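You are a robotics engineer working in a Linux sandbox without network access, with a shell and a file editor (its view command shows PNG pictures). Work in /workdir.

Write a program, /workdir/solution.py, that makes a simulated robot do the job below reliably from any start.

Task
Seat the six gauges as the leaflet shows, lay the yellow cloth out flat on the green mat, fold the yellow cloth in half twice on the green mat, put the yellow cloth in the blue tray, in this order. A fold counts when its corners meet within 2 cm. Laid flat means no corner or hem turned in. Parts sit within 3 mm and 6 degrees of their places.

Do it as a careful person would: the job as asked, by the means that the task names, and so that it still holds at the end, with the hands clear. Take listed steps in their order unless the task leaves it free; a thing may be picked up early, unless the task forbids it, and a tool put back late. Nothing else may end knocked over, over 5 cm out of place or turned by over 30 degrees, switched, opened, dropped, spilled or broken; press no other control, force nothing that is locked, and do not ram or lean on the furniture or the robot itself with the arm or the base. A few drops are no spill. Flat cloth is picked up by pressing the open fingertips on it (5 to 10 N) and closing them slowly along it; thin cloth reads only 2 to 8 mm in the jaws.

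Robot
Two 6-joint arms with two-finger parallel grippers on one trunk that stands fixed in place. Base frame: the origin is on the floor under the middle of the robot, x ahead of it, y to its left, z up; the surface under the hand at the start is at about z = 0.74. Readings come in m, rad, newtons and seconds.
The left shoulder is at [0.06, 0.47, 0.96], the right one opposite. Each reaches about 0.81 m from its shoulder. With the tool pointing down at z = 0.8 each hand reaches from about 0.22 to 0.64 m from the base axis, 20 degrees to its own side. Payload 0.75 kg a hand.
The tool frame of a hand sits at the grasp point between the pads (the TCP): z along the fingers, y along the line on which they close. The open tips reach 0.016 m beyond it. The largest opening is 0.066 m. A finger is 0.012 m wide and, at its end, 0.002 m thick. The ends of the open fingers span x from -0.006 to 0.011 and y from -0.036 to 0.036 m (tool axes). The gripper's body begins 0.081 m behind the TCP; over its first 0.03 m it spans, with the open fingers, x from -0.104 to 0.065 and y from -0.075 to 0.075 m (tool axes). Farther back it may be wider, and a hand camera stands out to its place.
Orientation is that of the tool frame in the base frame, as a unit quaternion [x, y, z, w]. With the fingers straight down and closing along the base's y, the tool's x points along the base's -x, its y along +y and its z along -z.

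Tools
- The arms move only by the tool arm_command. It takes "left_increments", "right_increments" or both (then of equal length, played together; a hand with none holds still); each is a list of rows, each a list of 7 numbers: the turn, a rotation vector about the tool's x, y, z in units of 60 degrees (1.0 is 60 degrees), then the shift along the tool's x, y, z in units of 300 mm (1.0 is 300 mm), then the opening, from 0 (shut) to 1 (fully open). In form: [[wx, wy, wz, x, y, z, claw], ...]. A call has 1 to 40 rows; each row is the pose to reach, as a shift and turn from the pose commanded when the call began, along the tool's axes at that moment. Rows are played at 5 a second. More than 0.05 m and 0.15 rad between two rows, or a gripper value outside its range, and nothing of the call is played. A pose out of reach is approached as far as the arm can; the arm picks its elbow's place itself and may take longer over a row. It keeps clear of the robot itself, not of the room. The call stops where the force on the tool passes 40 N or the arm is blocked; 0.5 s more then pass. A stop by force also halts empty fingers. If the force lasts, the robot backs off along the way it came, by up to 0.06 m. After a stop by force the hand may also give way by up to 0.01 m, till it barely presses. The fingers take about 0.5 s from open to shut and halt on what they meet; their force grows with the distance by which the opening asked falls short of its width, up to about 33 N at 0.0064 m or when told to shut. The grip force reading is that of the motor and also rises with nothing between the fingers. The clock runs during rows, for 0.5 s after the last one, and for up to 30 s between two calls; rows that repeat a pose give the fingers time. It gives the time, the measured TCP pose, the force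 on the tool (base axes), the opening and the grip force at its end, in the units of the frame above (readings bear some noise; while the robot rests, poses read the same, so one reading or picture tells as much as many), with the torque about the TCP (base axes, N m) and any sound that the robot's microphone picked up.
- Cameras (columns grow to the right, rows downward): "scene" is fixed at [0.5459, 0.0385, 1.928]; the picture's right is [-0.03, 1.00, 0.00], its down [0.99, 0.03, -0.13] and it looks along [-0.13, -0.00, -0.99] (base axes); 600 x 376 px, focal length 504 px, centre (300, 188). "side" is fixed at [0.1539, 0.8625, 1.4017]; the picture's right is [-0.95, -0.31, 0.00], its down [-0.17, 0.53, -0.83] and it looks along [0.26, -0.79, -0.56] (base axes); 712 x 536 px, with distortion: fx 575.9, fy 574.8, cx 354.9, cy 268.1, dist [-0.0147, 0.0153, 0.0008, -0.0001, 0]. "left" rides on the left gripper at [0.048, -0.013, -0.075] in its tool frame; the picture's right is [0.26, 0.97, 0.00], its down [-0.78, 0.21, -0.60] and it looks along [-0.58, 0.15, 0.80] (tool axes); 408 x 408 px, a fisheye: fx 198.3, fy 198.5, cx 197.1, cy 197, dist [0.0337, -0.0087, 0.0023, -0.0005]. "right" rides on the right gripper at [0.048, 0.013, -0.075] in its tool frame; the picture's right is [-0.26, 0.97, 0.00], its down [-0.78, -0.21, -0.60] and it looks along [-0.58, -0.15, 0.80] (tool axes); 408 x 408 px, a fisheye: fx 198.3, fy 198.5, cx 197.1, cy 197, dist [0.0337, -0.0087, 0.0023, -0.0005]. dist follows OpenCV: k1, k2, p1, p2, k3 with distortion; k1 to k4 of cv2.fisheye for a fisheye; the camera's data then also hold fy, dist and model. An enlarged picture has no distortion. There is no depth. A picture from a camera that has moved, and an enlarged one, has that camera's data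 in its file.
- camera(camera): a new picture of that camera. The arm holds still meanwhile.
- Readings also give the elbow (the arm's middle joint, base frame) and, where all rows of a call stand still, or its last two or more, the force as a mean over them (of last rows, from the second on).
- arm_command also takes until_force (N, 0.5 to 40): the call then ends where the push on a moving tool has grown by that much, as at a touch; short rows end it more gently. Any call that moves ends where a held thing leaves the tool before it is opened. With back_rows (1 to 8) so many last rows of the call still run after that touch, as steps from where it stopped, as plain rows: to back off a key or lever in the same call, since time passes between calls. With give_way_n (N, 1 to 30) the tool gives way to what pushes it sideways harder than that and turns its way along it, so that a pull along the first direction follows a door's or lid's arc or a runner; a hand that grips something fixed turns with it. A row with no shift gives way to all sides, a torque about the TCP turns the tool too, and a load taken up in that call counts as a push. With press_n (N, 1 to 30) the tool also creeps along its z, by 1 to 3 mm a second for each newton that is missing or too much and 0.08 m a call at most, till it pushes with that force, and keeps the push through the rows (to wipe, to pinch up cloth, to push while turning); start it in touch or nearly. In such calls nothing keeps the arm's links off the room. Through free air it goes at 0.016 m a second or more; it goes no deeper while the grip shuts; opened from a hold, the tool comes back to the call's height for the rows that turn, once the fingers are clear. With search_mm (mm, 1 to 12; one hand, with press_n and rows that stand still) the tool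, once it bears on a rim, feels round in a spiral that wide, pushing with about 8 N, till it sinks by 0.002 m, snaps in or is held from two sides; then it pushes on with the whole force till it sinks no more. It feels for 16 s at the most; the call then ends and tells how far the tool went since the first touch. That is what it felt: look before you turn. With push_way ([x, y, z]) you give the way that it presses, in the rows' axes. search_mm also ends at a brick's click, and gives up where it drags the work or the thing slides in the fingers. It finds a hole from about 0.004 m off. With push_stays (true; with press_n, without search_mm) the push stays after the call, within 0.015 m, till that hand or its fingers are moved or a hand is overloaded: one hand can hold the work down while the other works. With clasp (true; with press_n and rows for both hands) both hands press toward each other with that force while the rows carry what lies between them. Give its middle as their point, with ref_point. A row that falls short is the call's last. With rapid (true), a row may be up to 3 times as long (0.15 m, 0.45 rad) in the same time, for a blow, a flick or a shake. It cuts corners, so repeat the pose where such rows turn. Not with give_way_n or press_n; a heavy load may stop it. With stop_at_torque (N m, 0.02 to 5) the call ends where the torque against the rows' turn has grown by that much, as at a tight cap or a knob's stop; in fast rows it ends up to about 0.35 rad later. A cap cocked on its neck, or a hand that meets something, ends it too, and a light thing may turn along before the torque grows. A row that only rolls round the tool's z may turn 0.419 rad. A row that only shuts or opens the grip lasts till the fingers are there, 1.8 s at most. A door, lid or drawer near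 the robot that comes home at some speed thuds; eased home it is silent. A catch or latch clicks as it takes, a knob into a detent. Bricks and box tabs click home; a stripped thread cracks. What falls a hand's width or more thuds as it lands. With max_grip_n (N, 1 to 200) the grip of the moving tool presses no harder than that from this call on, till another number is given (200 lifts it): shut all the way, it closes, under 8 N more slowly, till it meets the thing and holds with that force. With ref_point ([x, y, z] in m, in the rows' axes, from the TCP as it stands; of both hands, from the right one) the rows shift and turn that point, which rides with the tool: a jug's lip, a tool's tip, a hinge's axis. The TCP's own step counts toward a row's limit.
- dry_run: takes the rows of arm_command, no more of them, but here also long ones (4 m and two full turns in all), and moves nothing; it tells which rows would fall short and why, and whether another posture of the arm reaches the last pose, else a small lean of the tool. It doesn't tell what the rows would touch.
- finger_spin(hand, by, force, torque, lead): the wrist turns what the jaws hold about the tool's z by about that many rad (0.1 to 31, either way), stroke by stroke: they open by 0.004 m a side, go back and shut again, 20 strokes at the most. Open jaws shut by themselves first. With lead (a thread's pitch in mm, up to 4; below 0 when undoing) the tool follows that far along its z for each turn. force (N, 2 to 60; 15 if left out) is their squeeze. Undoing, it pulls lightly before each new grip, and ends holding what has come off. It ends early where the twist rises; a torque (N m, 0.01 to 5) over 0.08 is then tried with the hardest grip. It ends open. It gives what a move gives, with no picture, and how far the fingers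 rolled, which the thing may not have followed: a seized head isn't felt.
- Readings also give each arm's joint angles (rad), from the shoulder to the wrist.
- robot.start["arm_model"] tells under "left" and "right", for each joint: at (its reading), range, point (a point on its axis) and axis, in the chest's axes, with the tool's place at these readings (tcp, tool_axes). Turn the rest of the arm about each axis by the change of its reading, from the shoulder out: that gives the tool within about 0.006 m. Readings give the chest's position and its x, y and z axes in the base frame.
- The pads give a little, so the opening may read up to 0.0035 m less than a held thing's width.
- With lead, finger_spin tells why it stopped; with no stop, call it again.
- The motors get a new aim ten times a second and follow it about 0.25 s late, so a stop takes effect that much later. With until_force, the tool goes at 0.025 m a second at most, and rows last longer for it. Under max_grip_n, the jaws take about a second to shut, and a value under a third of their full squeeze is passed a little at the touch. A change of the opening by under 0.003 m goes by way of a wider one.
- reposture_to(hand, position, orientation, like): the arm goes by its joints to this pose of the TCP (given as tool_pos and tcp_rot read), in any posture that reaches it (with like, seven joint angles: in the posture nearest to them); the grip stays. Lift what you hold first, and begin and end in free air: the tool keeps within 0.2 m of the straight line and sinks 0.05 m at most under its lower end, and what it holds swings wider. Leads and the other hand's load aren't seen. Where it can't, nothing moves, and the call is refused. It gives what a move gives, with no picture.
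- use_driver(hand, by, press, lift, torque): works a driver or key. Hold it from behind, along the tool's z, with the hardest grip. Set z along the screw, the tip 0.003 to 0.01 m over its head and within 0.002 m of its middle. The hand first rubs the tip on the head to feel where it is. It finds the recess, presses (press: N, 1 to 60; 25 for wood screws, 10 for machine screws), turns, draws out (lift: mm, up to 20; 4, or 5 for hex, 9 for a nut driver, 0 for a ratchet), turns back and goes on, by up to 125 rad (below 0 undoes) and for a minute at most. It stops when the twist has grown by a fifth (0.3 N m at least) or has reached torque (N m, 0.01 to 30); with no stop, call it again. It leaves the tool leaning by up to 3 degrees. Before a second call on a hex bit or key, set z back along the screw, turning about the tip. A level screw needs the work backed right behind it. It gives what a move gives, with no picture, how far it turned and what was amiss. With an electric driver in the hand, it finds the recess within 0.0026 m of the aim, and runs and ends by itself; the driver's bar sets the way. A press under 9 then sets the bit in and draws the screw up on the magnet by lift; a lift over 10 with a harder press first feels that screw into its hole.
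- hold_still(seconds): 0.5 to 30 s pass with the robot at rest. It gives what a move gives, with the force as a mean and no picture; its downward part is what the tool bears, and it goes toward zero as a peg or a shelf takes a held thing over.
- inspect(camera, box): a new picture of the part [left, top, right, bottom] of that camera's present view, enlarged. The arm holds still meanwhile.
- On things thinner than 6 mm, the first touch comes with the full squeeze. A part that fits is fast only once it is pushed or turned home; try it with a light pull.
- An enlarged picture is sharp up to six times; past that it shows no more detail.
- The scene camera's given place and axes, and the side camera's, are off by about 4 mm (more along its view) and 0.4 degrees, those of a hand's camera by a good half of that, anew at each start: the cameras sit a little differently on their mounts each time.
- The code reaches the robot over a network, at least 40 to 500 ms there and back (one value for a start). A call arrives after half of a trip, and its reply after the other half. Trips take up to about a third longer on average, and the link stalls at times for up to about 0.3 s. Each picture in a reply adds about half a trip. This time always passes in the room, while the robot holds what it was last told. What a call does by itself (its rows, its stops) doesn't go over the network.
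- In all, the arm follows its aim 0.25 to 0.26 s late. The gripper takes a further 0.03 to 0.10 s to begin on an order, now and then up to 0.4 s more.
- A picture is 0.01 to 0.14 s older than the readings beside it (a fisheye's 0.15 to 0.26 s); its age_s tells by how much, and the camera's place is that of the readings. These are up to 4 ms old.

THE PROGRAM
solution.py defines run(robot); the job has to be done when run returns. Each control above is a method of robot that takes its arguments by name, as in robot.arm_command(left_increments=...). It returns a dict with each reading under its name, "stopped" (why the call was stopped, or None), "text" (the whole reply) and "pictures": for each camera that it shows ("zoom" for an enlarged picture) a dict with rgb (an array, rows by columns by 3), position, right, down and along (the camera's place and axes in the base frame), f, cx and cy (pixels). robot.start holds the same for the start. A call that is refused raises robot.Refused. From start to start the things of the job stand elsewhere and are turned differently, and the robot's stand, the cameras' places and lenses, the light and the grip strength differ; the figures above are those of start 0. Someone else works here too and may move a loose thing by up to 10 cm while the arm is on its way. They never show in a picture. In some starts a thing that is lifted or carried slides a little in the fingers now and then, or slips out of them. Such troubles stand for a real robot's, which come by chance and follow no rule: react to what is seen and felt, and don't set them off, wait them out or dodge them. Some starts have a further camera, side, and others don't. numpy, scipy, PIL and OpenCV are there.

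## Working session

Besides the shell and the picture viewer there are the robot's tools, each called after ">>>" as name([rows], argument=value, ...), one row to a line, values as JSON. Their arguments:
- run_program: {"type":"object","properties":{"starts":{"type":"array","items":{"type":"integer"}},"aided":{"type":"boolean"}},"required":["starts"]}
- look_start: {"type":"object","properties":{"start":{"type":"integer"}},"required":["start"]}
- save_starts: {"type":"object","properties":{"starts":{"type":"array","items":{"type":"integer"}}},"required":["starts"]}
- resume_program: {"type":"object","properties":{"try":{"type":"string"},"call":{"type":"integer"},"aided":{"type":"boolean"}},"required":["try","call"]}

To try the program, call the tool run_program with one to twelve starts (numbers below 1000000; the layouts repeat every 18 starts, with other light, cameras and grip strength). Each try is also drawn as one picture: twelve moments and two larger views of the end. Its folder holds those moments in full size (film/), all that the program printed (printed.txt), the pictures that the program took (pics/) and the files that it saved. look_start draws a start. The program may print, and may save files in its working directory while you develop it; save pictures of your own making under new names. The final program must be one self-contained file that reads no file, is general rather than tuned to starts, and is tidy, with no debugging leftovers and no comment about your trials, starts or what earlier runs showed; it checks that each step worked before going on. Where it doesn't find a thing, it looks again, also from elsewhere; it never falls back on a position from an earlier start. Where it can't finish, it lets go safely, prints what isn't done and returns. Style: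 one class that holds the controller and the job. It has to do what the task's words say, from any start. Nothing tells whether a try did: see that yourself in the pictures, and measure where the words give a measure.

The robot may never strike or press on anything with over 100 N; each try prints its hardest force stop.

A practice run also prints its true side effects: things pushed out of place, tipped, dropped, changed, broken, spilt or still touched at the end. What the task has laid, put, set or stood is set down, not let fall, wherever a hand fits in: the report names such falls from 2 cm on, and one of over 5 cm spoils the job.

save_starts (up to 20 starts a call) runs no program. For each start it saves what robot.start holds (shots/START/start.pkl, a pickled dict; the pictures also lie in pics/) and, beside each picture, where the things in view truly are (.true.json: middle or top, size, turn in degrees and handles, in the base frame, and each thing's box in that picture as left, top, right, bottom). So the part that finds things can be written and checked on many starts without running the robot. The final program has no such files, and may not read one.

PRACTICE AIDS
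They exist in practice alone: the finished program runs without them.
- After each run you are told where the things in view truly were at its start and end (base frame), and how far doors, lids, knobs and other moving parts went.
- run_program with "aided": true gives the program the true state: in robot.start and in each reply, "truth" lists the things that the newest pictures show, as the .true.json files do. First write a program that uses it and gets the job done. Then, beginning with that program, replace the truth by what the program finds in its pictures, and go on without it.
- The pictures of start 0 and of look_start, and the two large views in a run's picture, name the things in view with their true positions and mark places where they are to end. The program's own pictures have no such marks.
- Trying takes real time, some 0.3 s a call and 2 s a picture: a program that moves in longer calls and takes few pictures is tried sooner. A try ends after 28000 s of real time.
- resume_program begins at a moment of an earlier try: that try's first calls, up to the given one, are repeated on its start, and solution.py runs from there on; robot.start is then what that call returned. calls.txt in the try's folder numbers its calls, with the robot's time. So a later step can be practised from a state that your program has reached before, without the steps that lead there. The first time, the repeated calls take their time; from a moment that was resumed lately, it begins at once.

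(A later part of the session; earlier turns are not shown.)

```bash
cd /workdir && cat src/p5_cloth.py
```

```text
#BEGIN CONSTANTS
CLOTH_SIDE = 0.30
PINCH_OPENING = 0.05
GATHERED = 0.0038
LIGHT_GRIP = 2.5
FIRM_GRIP = 5
HEM_HOLD = 0.26
HELD_CLOTH = 0.0009
HANG_Z = 1.07
WIDEST_HOLD = 0.262
DRAG_CURVE = ((0.04, 1, 0), (0.3, 0.88, 0.1), (0.55, 0.72, 0.25), (0.76, 0.48, 0.45), (0.9, 0.24, 0.65), (0.98, 0.08, 0.85), (1, 0, 1))
DRAW_IN_CURVE = ((0.04, 0.275), (0.3, 0.238), (0.55, 0.177), (0.75, 0.104), (0.9, 0.05), (1, 0.03), (1.005, 0.019), (1.01, 0.008))
TRAY_TOP = 0.77
TRAY_SIDE = 0.208
CORNER_WEIGHTS = [1.23, -0.45, -0.52, 0.09, -0.1, -0.94, -0.73, -0.28]
Hold = namedtuple("Hold", "middle yaw span axes")
#END CONSTANTS
    # ---------------------------------------------------------------- seeing the cloth

    def find_tray(self, picture):
        """Finds the blue tray, and lists all that stands around the mat as upright posts."""
        points = self.plane(self.mat + [-0.16, -0.62], (200, 220), TRAY_TOP, 0.002)
        red, yellow, light = self.tints(self.mosaic([picture], points))
        labels, count = ndimage.label(cv2.morphologyEx(((yellow < -0.25) & (red < -0.15)).astype(np.uint8), cv2.MORPH_OPEN, disc(1)))
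        boxes = [cv2.minAreaRect(points[labels == label][:, :2].astype(np.float32)) for label in range(1, count + 1)]
        boxes = [box for box in boxes if np.abs(np.array(box[1]) - TRAY_SIDE).max() < 0.025]
        if not boxes:
            raise Trouble("the blue tray is not in view")
        self.tray = np.array(boxes[0][0]), wrap(boxes[0][2], 90)
        rim = [self.tray[0] + TRAY_SIDE * (way(angle) / 2 + slide * way(angle + 90))
               for angle in self.tray[1] + np.arange(0, 360, 90) for slide in np.linspace(-0.5, 0.5, 20)]
        self.around = np.vstack([self.posts(), [(*point, 0.003, TRAY_TOP) for point in rim]])
        self.log("tray", *self.tray, boxes[0][1])  #dbg

    def cloth_mask(self, image, points):
        red, yellow, light = self.tints(image)
        sure = (yellow > 0.6) & (red > -0.08) & (red < 0.45) & (light > 3.3)
        likely = sure | (self.on_mat(points, 0.006) & (red > -0.1) & (yellow > 0.2))
        sure = largest_blob(cv2.morphologyEx(sure.astype(np.uint8), cv2.MORPH_OPEN, disc(2)))
        labels = ndimage.label(cv2.morphologyEx(likely.astype(np.uint8), cv2.MORPH_OPEN, disc(1)))[0]
        return ndimage.binary_fill_holes(np.isin(labels, labels[sure]) & (labels > 0))

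    def look_at_cloth(self):
        """The cloth from above, with both hands out of the way."""
        self.park(*HANDS)
        frame = self.take("scene")
        with contextlib.suppress(Trouble):
            self.find_tray(frame)
        points = self.plane(MAP_ORIGIN, np.array(MAP_SHAPE) // 3, MAT_Z, 3 * MAP_STEP)
        near = np.abs(points[..., :2] - self.mat - [-0.02, -0.15]) < [0.235, 0.5]
        mask = self.cloth_mask(self.mosaic([frame], points) * near.all(-1, keepdims=True), points)
        if mask.sum() * (3 * MAP_STEP) ** 2 < 0.004:
            raise Trouble("the yellow cloth is not in view")
        low, high = points[mask][:, :2].min(0) - 0.03, points[mask][:, :2].max(0) + 0.03
        points = self.plane(low, ((high - low) / MAP_STEP).astype(int), MAT_Z + 0.002)
        image = self.mosaic([frame] + self.take_tiles(low + 0.02, high - 0.02), points)
        cloth = {"image": image, "origin": low, "mask": self.cloth_mask(image, points)}
        cloth["outline"] = low + MAP_STEP * self.smooth_outline(cloth["mask"])
        cloth["middle"] = points[cloth["mask"]][:, :2].mean(0)
        cloth["area"] = cloth["mask"].sum() * MAP_STEP ** 2
        self.dump("cloth", cloth=cloth, truth=self.truth("yellow cloth"), mat=self.mat)  #dbg
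        return cloth

    @staticmethod
    def smooth_outline(mask):
        """A mask's outline in cells, anticlockwise and evenly spaced."""
        outline = ndimage.gaussian_filter1d(outline_of(mask), 1.0, axis=0, mode="wrap")
        if (outline[:, 0] * np.roll(outline[:, 1], -1) - outline[:, 1] * np.roll(outline[:, 0], -1)).sum() < 0:
            outline = outline[::-1]
        outline = np.vstack([outline, outline[:1]])
        run = np.r_[0, np.cumsum(length(np.diff(outline, axis=0)))]
        return np.stack([np.interp(np.arange(0, run[-1] - 0.5), run, column) for column in outline.T], 1)

    def find_tips(self, cloth):
        """The points of the cloth's outline, each with the odds that it is one of the cloth's own corners."""
        outline = self.smooth_outline(cloth["mask"])
        red, _, light = self.tints(cloth["image"], 1.0)
        inside = cv2.erode(cloth["mask"].astype(np.uint8), disc(6)) > 0
        stripes = np.clip(red - np.median(red[cloth["mask"]]) - 0.03, 0, 0.05) / 0.05
        creases = length(np.stack(np.gradient(blur(light, 1.0)), -1))

        def bend(reach):
            ahead, behind = np.roll(outline, -reach, 0) - outline, outline - np.roll(outline, reach, 0)
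            return np.degrees(np.arctan2(behind[:, 0] * ahead[:, 1] - behind[:, 1] * ahead[:, 0], (ahead * behind).sum(1)))

        bends = {reach: bend(reach) for reach in (5, 12, 25, 45)}
        peak = bends[5] + bends[12] + bends[25]
        cells = np.moveaxis(np.indices(inside.shape), 0, -1)
        tips = []
        for index in np.flatnonzero((peak == ndimage.maximum_filter1d(peak, 41, mode="wrap")) & (peak > 70)):
            tip = outline[index]
            sides = [outline[(index + sign * np.arange(4, 41)) % len(outline)] - tip for sign in (1, -1)]
            ways = [unit(side[20] - side[0]) for side in sides]
            inward = heading(ways[0]) + (heading(ways[1]) - heading(ways[0])) % 360 / 2
            along = (cells - tip) @ np.array([way(inward - 45), way(inward + 45)]).T
            cell = inside & (along.max(-1) < 58) & (along.min(-1) > -10)
            near = cell & (along.max(-1) < 40)
            crooked = sum(np.std(side @ [-straight[1], straight[0]]) for side, straight in zip(sides, ways))
            features = [min(bends[5][index], 75) / 30, abs(bends[12][index] - 88) / 30, max(0, 85 - bends[25][index]) / 30,
                        max(0, bends[25][index] - 95) / 30, np.log(crooked + 0.5),
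                        np.sqrt(stripes[cell].mean()) * 5 if cell.any() else 1,
                        np.log(creases[near].mean() * 100 + 0.3) if near.any() else 1, 1.0]
            tips.append({"at": cloth["origin"] + MAP_STEP * tip, "index": index, "inward": inward, "sharp": bends[25][index] > 60,
                         "features": features,  #dbg
                         "odds": 1 / (1 + np.exp(-np.dot(features, CORNER_WEIGHTS)))})
        return tips

    @staticmethod
    def corners_of(cloth, yaw):
        """Where the straight sides of an oblong cloth meet, seen along about this heading:
        near left, near right, far right, far left."""
        outline = cloth["outline"]
        yaw += wrap(cv2.minAreaRect((outline / MAP_STEP).astype(np.float32))[2] - yaw, 90)
        ends = [np.argmax(outline @ way(yaw + angle)) for angle in (45, 135, 225, 315, 45)]
        lines = []
        for first, last in zip(ends, ends[1:]):
            side = np.roll(outline, -first, 0)[:max(4, (last - first) % len(outline))]
            side = side[len(side) // 10:len(side) - len(side) // 10]
            dx, dy, x, y = cv2.fitLine(side.astype(np.float32), cv2.DIST_L1, 0, 1e-4, 1e-3).ravel()
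            lines.append(np.cross([x, y, 1], [x + dx, y + dy, 1]))
        corners = np.cross(lines, np.roll(lines, -1, 0))
        return corners[:, :2] / (corners[:, 2:] + 1e-9)

    def glance(self, hand, middle, reach=0.12):
        """The points around a middle at which a hand's camera shows cloth lying on the bench."""
        points = self.plane(np.asarray(middle)[:2] - reach, (int(2 * reach / MAP_STEP),) * 2, MAT_Z + 0.002)
        image = self.mosaic([self.locate(hand)], points)
        mask = self.cloth_mask(image, points)
        self.trace_mask("g" + hand[0], image, mask)  #dbg
        return points[mask][:, :2]

    # ---------------------------------------------------------------- handling the cloth

    def plan_pinch(self, hand, point, across, inward):
        """The best way to pinch at a point, closing along about the heading across: cost and pose.
        The heading inward leads farther onto the cloth."""
        bearing, plans = self.bearing(hand, point), []
        for yaw in bearing + np.arange(-100, 101, 5):
            plans.append((abs(wrap(yaw + 90 - across, 180)) + 0.03 * abs(yaw - bearing), yaw))
        best = np.inf, None
        for cost, yaw in sorted(plans):
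            for pitch in range(14, 45, 3):
                total = cost + 0.3 * pitch + max(0, pitch - 35)
                if total >= best[0]:
                    break
                pose = self.tips_to(at(point, self.ground(point)), tool_axes(yaw, pitch),
                                    claw=PINCH_OPENING / MAX_OPENING, inward=0.005 * way(inward))
                distance, bend = self.stretch(hand, pose["to"], pose["axes"])
                if (0.26 < distance < 0.565 and 0.4 < bend < 2
                        and self.clearance(pose["to"], pose["axes"], PINCH_OPENING, self.around) > 0.006):
                    best = total, pose
        return best

    def touch_down(self, poses):
        """Presses the open fingertips of one or both hands on the cloth."""
        self.move(**{hand: [dict(pose, to=at(pose["to"], 0.9)), {"by": UP * (pose["to"][2] - 0.865)}] for hand, pose in poses.items()})
        for hand in poses:
            self.locate(hand)
            self.trim(hand)
        self.move(pace=0.012, **{hand: {"to": pose["to"] + UP * 0.005} for hand, pose in poses.items()})
        down = unit(sum(-UP @ self.goal[hand][1] for hand in poses))
        self.move(rest=0, options={"press_n": 6.5, "push_way": down.tolist()}, **{hand: {"rows": 5} for hand in poses})

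    def jaws(self, hands, opening, force=200, rows=1):
        """Brings the jaws to an opening; cloth that shifts between them may stop a call on the way."""
        for _ in range(4):
            with contextlib.suppress(Trouble):
                self.move(rest=2, options={"max_grip_n": force}, **{hand: {"claw": opening / MAX_OPENING, "rows": rows} for hand in hands})
                return
            rows = 2
        self.claw.update({hand: opening / MAX_OPENING for hand in hands})

    def lift_off(self, *hands, by=0.025):
        """Raises hands that have pressed on the bench, and takes up the height that the pressing has left them at."""
        with contextlib.suppress(Trouble):
            self.move(pace=0.012, **{hand: {"by": UP * by} for hand in hands})
        for hand in hands:
            self.aim[hand] = self.aim[hand][0] + UP * (self.pose(hand)[0] - self.goal[hand][0]), self.aim[hand][1]

    def pinch(self, poses, force):
        """Gathers the cloth with one or both hands and lifts it a little. It is held lightly, because
        a hard squeeze leaves kinks. A hand that gets nothing tries again farther in."""
        for attempt in range(3):
            self.touch_down({hand: dict(pose, to=pose["to"] + at(attempt * pose["inward"], 0)) for hand, pose in poses.items()})
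            self.trace_tips("pre", poses)  #dbg
            self.jaws(poses, GATHERED, rows=6)
            self.jaws(poses, 0, force)
            self.lift_off(*poses)
            self.log("PINCH", *[f"{h[0]}{self.opening(h) * 1e3:.1f}mm/{self.reading[h + '_finger_force']:.0f}N" for h in poses])  #dbg
            self.trace_tips("pin", poses)  #dbg
            poses = {hand: pose for hand, pose in poses.items() if self.opening(hand) < HELD_CLOTH}
            if not poses:
                return
            self.move(rest=0, options={"max_grip_n": 200}, **{hand: {"by": UP * 0.03} for hand in poses})
        self.check_hold(*poses)

    def check_hold(self, *hands):
        for hand in hands:
            if self.opening(hand) < HELD_CLOTH:
                raise Trouble(f"the {hand} hand does not hold the cloth")

    def within_reach(self, hand, point, axes):
        """A waypoint for the fingertips with these axes, leant outward or inward only as far as reach demands."""
        across = at(way(self.bearing(hand, point) - 90), 0)
        for lean in sorted(range(-30, 91), key=abs):
            pose = self.tips_to(point, turn(across * np.radians(lean)) @ axes)
            distance, bend = self.stretch(hand, pose["to"], pose["axes"])
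            if distance < 0.565 and 0.38 < bend < 2.0:
                if point[2] > 0.86 or (self.clearance(pose["to"], pose["axes"], 0.03, self.around) > 0.005 and (
                        pose["to"] + self.gripper_shape(0.0) @ pose["axes"].T)[:, 2].min() > min(0.755, point[2] - 0.01)):
                    return pose
                break
        raise Trouble(f"the {hand} hand cannot reach {np.round(point, 2)}")

    @staticmethod
    def hold_of(poses, splay=14, tilt=0):
        """How two hands will hold the cloth after these pinches: wrists splayed apart, fingers tilted outward."""
        left, right = (poses[hand]["to"] + poses[hand]["axes"] @ TIPS for hand in HANDS)
        yaw = wrap(heading(left - right) - 90)
        rolls = {hand: np.clip(wrap(heading(poses[hand]["axes"][:, 1]) - 90 - yaw + 45 * SIDE[hand]), -85, 85) - 45 * SIDE[hand]
                 for hand in HANDS}
        axes = {hand: turn([0, -np.radians(tilt), 0]) @ turn([-np.radians(splay) * SIDE[hand], 0, 0]) @ tool_axes(rolls[hand])
                for hand in HANDS}
        return Hold((left + right)[:2] / 2, yaw, length((left - right)[:2]) - 0.005, axes)

    def abreast(self, hold, path):
        """Routes for both hands with the cloth between them; a path lists their middle, height and heading."""
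        routes = {hand: [self.within_reach(hand, at(middle + way(yaw + 90) * SIDE[hand] * hold.span / 2, z),
                                           turn(UP * np.radians(yaw)) @ hold.axes[hand]) for middle, z, yaw in path]
                  for hand in HANDS}
        if min(self.hand_gap([(pose["to"], pose["axes"]) for pose in pair]) for pair in zip(*routes.values())) < 0.022:
            raise Trouble("the hands would come too close")
        return routes

    @staticmethod
    def hang_path(hold, middle, yaw, z):
        """A path that peels the held cloth off the bench and turns it as it comes free."""
        return [(hold.middle + part * (middle - hold.middle), height, hold.yaw + turned * (yaw - hold.yaw))
                for part, height, turned in ((0.05, 0.87, 0.1), (0.2, 0.97, 0.35), (0.55, z, 0.75), (1, z, 1))]

    @staticmethod
    def drag_path(start, end, yaw, drop, low):
        """A path that lays cloth hanging down by drop so that its lowest hem always trails."""
        travel = length(end - start)
        return [(start + unit(end - start) * (ahead * drop + dragged * (travel - drop)), max(low, MAT_Z + height * drop), yaw)
                for ahead, height, dragged in DRAG_CURVE]

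    @staticmethod
    def first_feasible(plan, choices):
        """The plan for the first of these choices with which it is within reach."""
        for choice in choices:
            with contextlib.suppress(Trouble):
                return plan(choice)
        raise Trouble("the cloth cannot be laid within reach")

    def let_go(self, *hands):
        """Opens the hands and draws them off; shutting them then tells whether cloth has come along."""
        for claw in (0.5, 1.0, 1.0):
            axes = {hand: self.goal[hand][1] for hand in hands}
            self.jaws(hands, 0.016)
            self.move(rest=2, **{hand: {"claw": claw, "by": axes[hand][:, 1] * axes[hand][2, 1] * claw * 0.045, "rows": 3} for hand in hands})
            self.move(pace=0.014, rest=0, **{hand: [{"by": -0.017 * axes[hand][:, 2]}, {"by": UP * 0.055}] for hand in hands})
            self.jaws(hands, 0)
            hands = [hand for hand in hands if self.opening(hand) > HELD_CLOTH]
            if not hands:
                return
            self.log("HOOKED", hands)  #dbg
            self.move(pace=0.02, **{hand: {"by": -UP * 0.06} for hand in hands})

    def trail(self, hand):
        """Lets the cloth hang from one hand, then draws it out across the mat toward that hand's side."""
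        side, route, now = SIDE[hand], [], self.tips(hand)
        roll = np.clip(wrap(heading(self.goal[hand][1][:, 1]) - 90 - self.bearing(hand, now)), -70, 70)
        path = [at(now, max(now[2], 0.95)), at(now, 1.17)] + [
            at(self.mat + [-0.06, y * side], z) for y, z in ((-0.14, 1.17), (-0.13, 1.08), (-0.03, 0.94), (0.08, 0.81), (0.15 - 0.02 * side, 0.765))]
        for point in path:
            bearing = self.bearing(hand, point)
            route.append(self.first_feasible(lambda back: self.within_reach(hand, point - at(back * way(bearing), 0), tool_axes(bearing + roll)),
                                             np.arange(0, 0.3, 0.01)))
        self.move(rest=3, **{hand: route[:3]})
        self.move(pace=0.03, **{hand: route[3:]})
        self.let_go(hand)

    def recover_cloth(self):
        """After trouble, lays whatever the hands still hold on the bench, and frees them."""
        holding = [hand for hand in HANDS if self.claw[hand] == 0 and self.opening(hand) > HELD_CLOTH]
        if not holding or max(self.tips(hand)[2] for hand in holding) < 0.83:
            self.let_go(*[hand for hand in HANDS if self.tips(hand)[2] < 0.83] or HANDS)
            return
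        other = HANDS[holding[-1] == "left"]
        self.move(**{other: {"claw": 1.0}})
        self.move(**{other: {"by": at(-0.05 * way(self.bearing(other, self.tips(other))), 0.04)}})
        self.park(other)
        self.trail(holding[-1])

    # ---------------------------------------------------------------- laying the cloth flat

    def find_grips(self, cloth):
        """Places to take hold of. The fingers close along the cloth's outline, and keep far enough
        from its points to leave no kink in a corner."""
        outline, grips = cloth["outline"], []
        spots = [(tip, side * 38) for tip in cloth["tips"] for side in (1, -1)]
        spots += [({"at": outline[index], "index": index, "sharp": False, "odds": 0.0}, 0) for index in range(0, len(outline) - 10, 25)
                  if all(abs(wrap(index - tip["index"], len(outline))) > 50 for tip in cloth["tips"])]
        for spot, slide in spots:
            behind, middle, ahead = outline[(spot["index"] + slide + np.array([-25, 0, 25])) % len(outline)]
            along = heading(ahead - behind)
            point = middle + 0.012 * way(along + 90)
            fingers = (point + np.outer([-0.5, 0.5], PINCH_OPENING * way(along)) - cloth["origin"]) / MAP_STEP
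            off = 2 - ndimage.map_coordinates(cloth["mask"].astype(float), fingers.T, order=0).sum()
            kinks = sum(tip["odds"] for tip in cloth["tips"] if length(tip["at"] - point) < 0.03)
            tried = sum(length(point - place) < 0.02 for place in self.tried)
            grips.append(dict(spot, point=point, along=along, worth=spot["odds"] + 0.2 * spot["sharp"] - 0.3 * off - kinks - 0.5 * tried))
        return grips

    def plan_grip(self, hand, grip):
        return self.plan_pinch(hand, grip["point"], grip["along"], grip["along"] + 90)

    def lane(self, x):
        """A point on the line along which the cloth is laid, this far beyond the mat's middle."""
        return np.array([self.mat[0] + x, np.clip(0, self.mat[1] - 0.012, self.mat[1])])

    def plan_spread(self, hold, span):
        """Paths to hang the cloth from both hands and to lay it on the mat, moving outward."""
        def plan(far):
            start = self.lane(max(-0.2, far - 0.31, 0.28 - self.mat[0]))
            paths = (self.hang_path(hold, self.lane(-0.12), 0, HANG_Z),
                     [(start, HANG_Z, 0)] + self.drag_path(start, self.lane(far), 0, 0.25, MAT_Z + 0.035))
            self.abreast(hold._replace(span=span), paths[0][-1:] + paths[1])
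            self.abreast(hold, paths[0])
            return paths

        return self.first_feasible(plan, np.arange(0.14, 0.05, -0.015))

    def choose_pair(self, cloth, grips):
        """The best two grips for opening the cloth further with both hands: their pinches, or None."""
        pairs = []
        for left, right in itertools.permutations(grips, 2):
            span, yaw = length(left["point"] - right["point"]), wrap(heading(left["point"] - right["point"]) - 90)
            if 0.13 < span < 0.31 and abs(yaw) < 100 and max(left["odds"], right["odds"]) > 0:
                detour = abs(wrap(left["index"] - right["index"], len(cloth["outline"]))) * MAP_STEP / (length(left["at"] - right["at"]) + 1e-3) - 1
                worth = left["worth"] + right["worth"] + max(left["odds"], right["odds"]) / 2 + 2 * min(1.0, span / WIDEST_HOLD)
                pairs.append((worth - min(1.5, 8 * detour) - abs(yaw) / 300 - left["at"][0] - right["at"][0], left, right))
        best = -np.inf, None, None
        for worth, left, right in sorted(pairs, key=lambda pair: -pair[0])[:60]:
            if worth < best[0]:
                break
            (cost, pose), (other_cost, other) = self.plan_grip("left", left), self.plan_grip("right", right)
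            worth -= (cost + other_cost) / 150
            if worth > best[0] and self.hand_gap([(one["to"], one["axes"]) for one in (pose, other)]) > 0.025:
                with contextlib.suppress(Trouble):
                    self.plan_spread(self.hold_of({"left": pose, "right": other}), WIDEST_HOLD)
                    best = worth, {"left": pose, "right": other}, (left, right)
        return best[1:]

    def tauten(self, hold):
        """Parts the hands low over the bench until the cloth between them is about taut, which shows as a growing lag.
        Returns the new hold."""
        def lag():
            left, right = (place + axes @ TIPS for place, axes in map(self.pose, HANDS))
            return hold.span - length(left - right)

        place, lags = [(hold.middle, MAT_Z + 0.06, hold.yaw)], []
        while hold.span < WIDEST_HOLD - 0.005:
            wider = hold._replace(span=min(WIDEST_HOLD, hold.span + 0.009 * bool(lags)))
            try:
                routes = self.abreast(wider, place)
            except Trouble:
                break
            hold = wider
            self.move(pace=0.02, **routes)
            lags.append(lag())
            if lags[-1] > max(0.006, min(lags[-3:]) + 0.005):
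                self.log("TAUT", hold.span, np.array(lags[-6:]) * 1e3)  #dbg
                return hold._replace(span=hold.span - lags[-1] - 0.006)
        self.log("WIDE", hold.span, np.array(lags[-6:]) * 1e3)  #dbg
        return hold

    def spread(self, poses):
        """Hangs the cloth from two pinches and lays it outward, which leaves its free hem nearest to the robot."""
        hold = self.hold_of(poses)
        hang, lay = self.plan_spread(hold, max(hold.span, WIDEST_HOLD))
        self.log("SPREAD span", hold.span, "yaw", hold.yaw, "to", lay[-1][0][0] - self.mat[0])  #dbg
        self.pinch(poses, FIRM_GRIP)
        may_tauten, self.slipped = not self.slipped, True
        if may_tauten:
            hold = self.tauten(hold)
        self.check_hold(*HANDS)
        self.move(pace=0.035, rest=4, **self.abreast(hold, hang))
        self.check_hold(*HANDS)
        self.slipped = False
        self.move(pace=0.025, **self.abreast(hold, lay))
        self.let_go(*HANDS)

    def free_hem(self, cloth):
        """The left and right corner of a whole, straight hem that faces the robot, or None."""
        outline, hems = cloth["outline"], []
        for left, right in itertools.permutations([tip for tip in cloth["tips"] if tip["odds"] > 0.25], 2):
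            span, yaw = length(left["at"] - right["at"]), wrap(heading(left["at"] - right["at"]) - 90)
            run = (right["index"] - left["index"]) % len(outline) * MAP_STEP
            skew = max(abs(wrap(left["inward"] - yaw + 45)), abs(wrap(right["inward"] - yaw - 45)))
            if 0.27 < span < 0.315 and run < 0.32 and abs(yaw) < 45 and skew < 25:
                hems.append((left["odds"] + right["odds"], left["at"], right["at"]))
        self.log("HEMS", *[(round(h[0], 2), round(length(h[1] - h[2]), 3)) for h in hems])  #dbg
        return max(hems, key=lambda hem: hem[0])[1:] if hems else None

    def plan_draw_in(self, corners):
        """Shallow pinches at both corners of a hem, and routes to hang the cloth from them and to lay it toward the robot.
        The hem stays a little slack and the fingers point along the trailing cloth, or it would be creased."""
        yaw = wrap(heading(corners[0] - corners[1]) - 90)
        poses = {hand: self.plan_pinch(hand, corner - 0.001 * way(yaw) - 0.014 * SIDE[hand] * way(yaw + 90), yaw, yaw)[1]
                 for hand, corner in zip(HANDS, corners)}
        if not all(poses.values()):
            raise Trouble("the cloth's corners are out of reach")
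        hold = self.hold_of(poses, 8, 40)._replace(span=HEM_HOLD)

        def plan(far):
            start, end = self.lane(far), self.lane(max(-0.145, far - 0.305, 0.325 - self.mat[0]))
            lay = [(start + gone * (end - start), MAT_Z + height, 0) for gone, height in DRAW_IN_CURVE]
            return poses, self.abreast(hold, self.hang_path(hold, start, 0, HANG_Z)), self.abreast(hold, lay)

        return self.first_feasible(plan, np.arange(0.17, 0.08, -0.015))

    def draw_in(self, poses, hang, lay):
        self.log("DRAW IN")  #dbg
        self.pinch(poses, LIGHT_GRIP)
        self.move(pace=0.035, rest=3, **hang)
        self.check_hold(*HANDS)
        self.move(pace=0.02, **lay)
        self.let_go(*HANDS)

    def fetch(self, grips):
        """Draws the cloth out across the mat with one hand."""
        plans = [(*self.plan_grip(hand, grip), hand, grip) for grip in grips for hand in HANDS
                 if abs(grip["point"][1] - 0.47 * SIDE[hand]) < 0.65]
        plans = [plan for plan in plans if plan[1]]
        if not plans:
            raise Trouble("the yellow cloth is out of reach")
        _, pose, hand, grip = min(plans, key=lambda plan: plan[0] / 150 - plan[3]["worth"])
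        self.log("FETCH", hand, grip["odds"])  #dbg
        self.tried.append(grip["point"])
        self.pinch({hand: pose}, FIRM_GRIP)
        self.trail(hand)

    def measure(self, cloth, yaw):
        """An oblong cloth's corners, its sides (near, right, far, left), and how far its outline falls short
        of each corner."""
        corners = self.corners_of(cloth, yaw)
        short = length(cloth["outline"][:, None] - corners).min(0)
        return corners, length(np.roll(corners, -1, 0) - corners), short

    def lies_flat(self, cloth, slack):
        """Whether the cloth lies on the mat at its full size, with no corner or hem turned in; slack widens the limits."""
        corners, sides, short = self.measure(cloth, 0)
        self.log("FLAT?", cloth["area"] / 0.09, sides * 1e3, short * 1e3)  #dbg
        return (cloth["area"] > (0.955 - 2 * slack) * CLOTH_SIDE ** 2 and np.abs(sides - CLOTH_SIDE).max() < 0.018 + slack
                and short.max() < 0.012 + slack / 2 and self.on_mat(corners, -slack).all()
                and abs(wrap(heading(corners[0] - corners[1]) - 90)) < 20)

    def open_further(self, cloth, stuck):
        """One move that opens the cloth: by a free hem if there is one, else by two grips, else by one."""
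        corners = self.free_hem(cloth)
        if corners and not self.drawn_in:
            self.drawn_in = True
            self.draw_in(*self.plan_draw_in(corners))
            return
        self.drawn_in = False
        grips = self.find_grips(cloth)
        poses, pair = (None, None) if stuck else self.choose_pair(cloth, grips)
        if poses:
            self.log("PAIR", *[grip["odds"] for grip in pair]); self.trace_pair(pair)  #dbg
            self.tried += [grip["point"] for grip in pair]
            self.spread(poses)
        else:
            self.fetch(grips)
        self.tried.clear()

    def lay_flat(self):
        """Opens the cloth move by move until it lies flat. Returns the view of it."""
        shares = []
        for _ in range(self.most_moves):
            try:
                cloth = self.look_at_cloth()
                self.trace_cloth(f"n{self.robot._n}", cloth)  #dbg
                if self.lies_flat(cloth, min(0.02, 0.003 * sum(share > 0.9 for share in shares))):
                    return cloth
                shares.append(cloth["area"] / CLOTH_SIDE ** 2)
                stuck = len(shares) > 3 and shares[-1] < 0.55 and np.ptp(shares[-3:]) < 0.05
                if stuck:
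                    shares.append(0)
                self.open_further(dict(cloth, tips=self.find_tips(cloth)), stuck)
            except Trouble as trouble:
                print("Trying again:", trouble)
                self.log("TROUBLE", trouble)  #dbg
                self.recover_cloth()
        raise Trouble("the cloth could not be laid flat")
```

```bash
cd /workdir && cat src/p6_fold.py && cat src/init.txt && cat exp/common.py && cat exp/e38.py && cat exp/e24.py
```

```text
#BEGIN CONSTANTS
FOLD_YAW = 45
#END CONSTANTS
    # ---------------------------------------------------------------- folding

    def fold(self, poses, hem, yaw, width, beyond, low):
        """Hangs the cloth from one hem, lays its lower half on the mat and brings the held hem down on the other."""
        hold = self.hold_of(poses, 36)
        hang = self.abreast(hold, self.hang_path(hold, hem - 0.06 * way(yaw), yaw, 1.04))
        lay = self.abreast(hold, [(hem + far * way(yaw), z, yaw) for far, z in ((-0.04, 1.0), (0.05, 0.975), (0.13, 0.92), (0.14, 0.87), (0.10, 0.85))])
        self.pinch(poses)
        self.move(pace=0.03, rest=4, **hang)
        self.check_hold(*HANDS)
        self.trace_side("hang", at(hem, 0.9))  #dbg
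        self.move(pace=0.02, **lay)
        self.trace_side("top", at(hem + 0.08 * way(yaw), 0.8))  #dbg
        for path in [(0.03, 0.79)], [(0.005, low + 0.012), (0, low)]:
            corners = []
            for hand in HANDS:
                points = self.glance(hand, hem + 0.03 * way(yaw) + way(yaw + 90) * SIDE[hand] * width / 2)
                corners.append(points[np.argmax(points @ way(yaw + 135 * SIDE[hand]))])
            self.log("HEM", (np.mean(corners, 0) - hem) @ np.array([way(yaw), way(yaw + 90)]).T, wrap(heading(corners[0] - corners[1]) - 90 - yaw), length(corners[0] - corners[1]))  #dbg
            hem, yaw = np.mean(corners, 0), wrap(heading(corners[0] - corners[1]) - 90)
            self.move(pace=0.015, **self.abreast(hold, [(hem + (beyond + far) * way(yaw), z, yaw) for far, z in path]))
        self.trace_tips("end", HANDS)  #dbg
        self.let_go(*HANDS)

    def half_line(self, cloth, near, far, inward):
        """The point of a side hem that halves it: at the middle stripe if that shows, else between its corners."""
        along, middle = unit(far - near), (near + far) / 2
        slides, depths = np.arange(-0.025, 0.0251, MAP_STEP), np.arange(-0.02, 0.045, MAP_STEP)
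        points = middle + slides[:, None, None] * along + depths[:, None] * inward
        cells = np.moveaxis((points - cloth["origin"]) / MAP_STEP, -1, 0)
        inside = ndimage.map_coordinates(cloth["mask"].astype(np.float32), cells, order=1)
        red = ndimage.map_coordinates(self.tints(cloth["image"])[0], cells, order=1)[:, (inside > 0.9).all(0)][:, 4:].mean(1)
        slide = slides[red.argmax()] if red.max() > np.median(red) + 0.025 else 0.0
        self.log("half", slide, red.max() - np.median(red))  #dbg
        return middle + slide * along + (depths[-1] - inside.sum(1).mean() * MAP_STEP) * inward

    def fold_once(self, cloth):
        """Lifts the cloth by its half line, so that it hangs double, and draws it down onto the mat at a slant."""
        corners, poses = self.corners_of(cloth, 0), {}
        across = unit(corners[0] + corners[3] - corners[1] - corners[2])
        for hand, near, far in zip(HANDS, corners[:2], corners[:1:-1]):
            point = self.half_line(cloth, near, far, -SIDE[hand] * across) - 0.011 * SIDE[hand] * across
            poses[hand] = dict(self.plan_pinch(hand, point, heading(across) - 90)[1], claw=0.055 / MAX_OPENING)
        hold = self.hold_of(poses)
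        crease = self.mat + [-0.01, 0] - 0.06 * way(FOLD_YAW)
        path = [(crease + far * way(FOLD_YAW), z, FOLD_YAW * part) for far, z, part in
                ((0.17, 0.89, 0.7), (0.15, 0.86, 0.8), (0.08, 0.835, 1), (0.035, 0.79, 1), (0, 0.754, 1))]
        hang, lay = self.abreast(hold, [(hold.middle, 0.895, hold.yaw), path[0]]), self.abreast(hold, path[1:])
        self.pinch(poses)
        self.move(pace=0.025, rest=4, **hang)
        self.check_hold(*HANDS)
        self.trace_side("hang", at(crease + 0.1, 0.85))  #dbg
        self.move(pace=0.02, **lay)
        self.let_go(*HANDS)

    def fold_again(self, cloth):
        corners = self.corners_of(cloth, FOLD_YAW - 90)
        along = heading(corners[0] - corners[1])
        poses = {hand: self.plan_scoop(corner - 0.014 * SIDE[hand] * way(along), along + 90, along + 90 + 90 * SIDE[hand], 36)
                 for hand, corner in zip(HANDS, corners)}
        self.log("gap", self.hand_gap([(poses[h]["to"], poses[h]["axes"]) for h in HANDS]))  #dbg
        hem = np.array([self.mat[0] - 0.12, np.clip(-0.06, self.mat[1] - 0.1, self.mat[1] + 0.1)])
        self.fold(poses, hem, 0, CLOTH_SIDE / 2, 0.018, 0.757)

        self.scene_pose = self.mat = self.mat_yaw = self.mat_mask = self.map = self.tiles = None
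        self.stand = self.overhead = self.outlines = self.held = None
        self.places, self.seated = {}, []
        self.tray = self.around = None
        self.tried = []
        self.drawn_in = self.slipped = False
        self.most_moves = 14

def adopt(robot,path):
    j=restore(robot,path); j.__dict__.setdefault('drawn_in',False); j.__dict__.setdefault('most_moves',14); j.__dict__.setdefault('slipped',False); j.reading=robot.start
    for h in HANDS:
        j.claw[h]=j.opening(h)/MAX_OPENING if j.opening(h)>0.012 else 0
        j.resume(h,False)
    return j
def look(j,name,r=0.17):
    cloth=j.look_at_cloth(); j.trace_cloth(name,cloth); j.trace_side(name+'s',at(cloth['middle'],0.75),r); return cloth
def close_up(j,hand,p,name,yaw=None,pitch=35,r=0.03):
    yaw=j.bearing(hand,p) if yaw is None else yaw
    pose=j.tips_to(at(p-0.055*way(yaw),0.775),tool_axes(yaw,pitch))
    j.reach_over(hand,pose['to'],pose['axes'],1.0)
    j.shot(name,j.take(hand,at(p,0.75)+r*np.array(list(itertools.product([-1,1],[-1,1],[-.4,.4]))))['rgb'])
def corners(j,name=''):
    j.take('scene'); t=j.truth('yellow cloth')
    if t: j.log('K',name,t['lies_open'],*[str(np.round((np.array(k)-at(j.mat,MAT_Z))*1e3).astype(int).tolist()) for k in t['own_corners']])
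def tips_of(c):
    o=c['outline']; return np.array([o[np.argmax(o@way(a))] for a in (135,225,315,45)])
def run(robot):
    import glob
    t=[x for x in robot.start['truth'] if x['name']=='yellow cloth']
    best=None
    for f in glob.glob('/workdir/runs/065_start*/state_seated.pkl'):
        import pickle
        r=pickle.load(open(f,'rb'))['reading']
        d=abs(r['time_s']-robot.start['time_s'])
        if best is None or d<best[0]: best=d,f
    j=adopt(robot,best[1]); j.most_moves=12
    try: j.lay_flat(); j.log('FLAT DONE')
    except Trouble as t: j.log('FAIL',t)
def run(robot):
    j=Job(Spy(robot)); j.log('go'); j.survey(); j.calibrate()
    try: j.seat_gauges()
    except Trouble as e: j.log('GAUGES FAILED',e); j.look_at_gauges()
    j.log('GAUGES DONE',len(j.seated)); j.save_state('seated')
    cloth=j.lay_flat(); j.log('IS FLAT'); j.save_state('flat')
    j.fold_once(cloth)
    j.trace_cloth('half',j.look_at_cloth())
```

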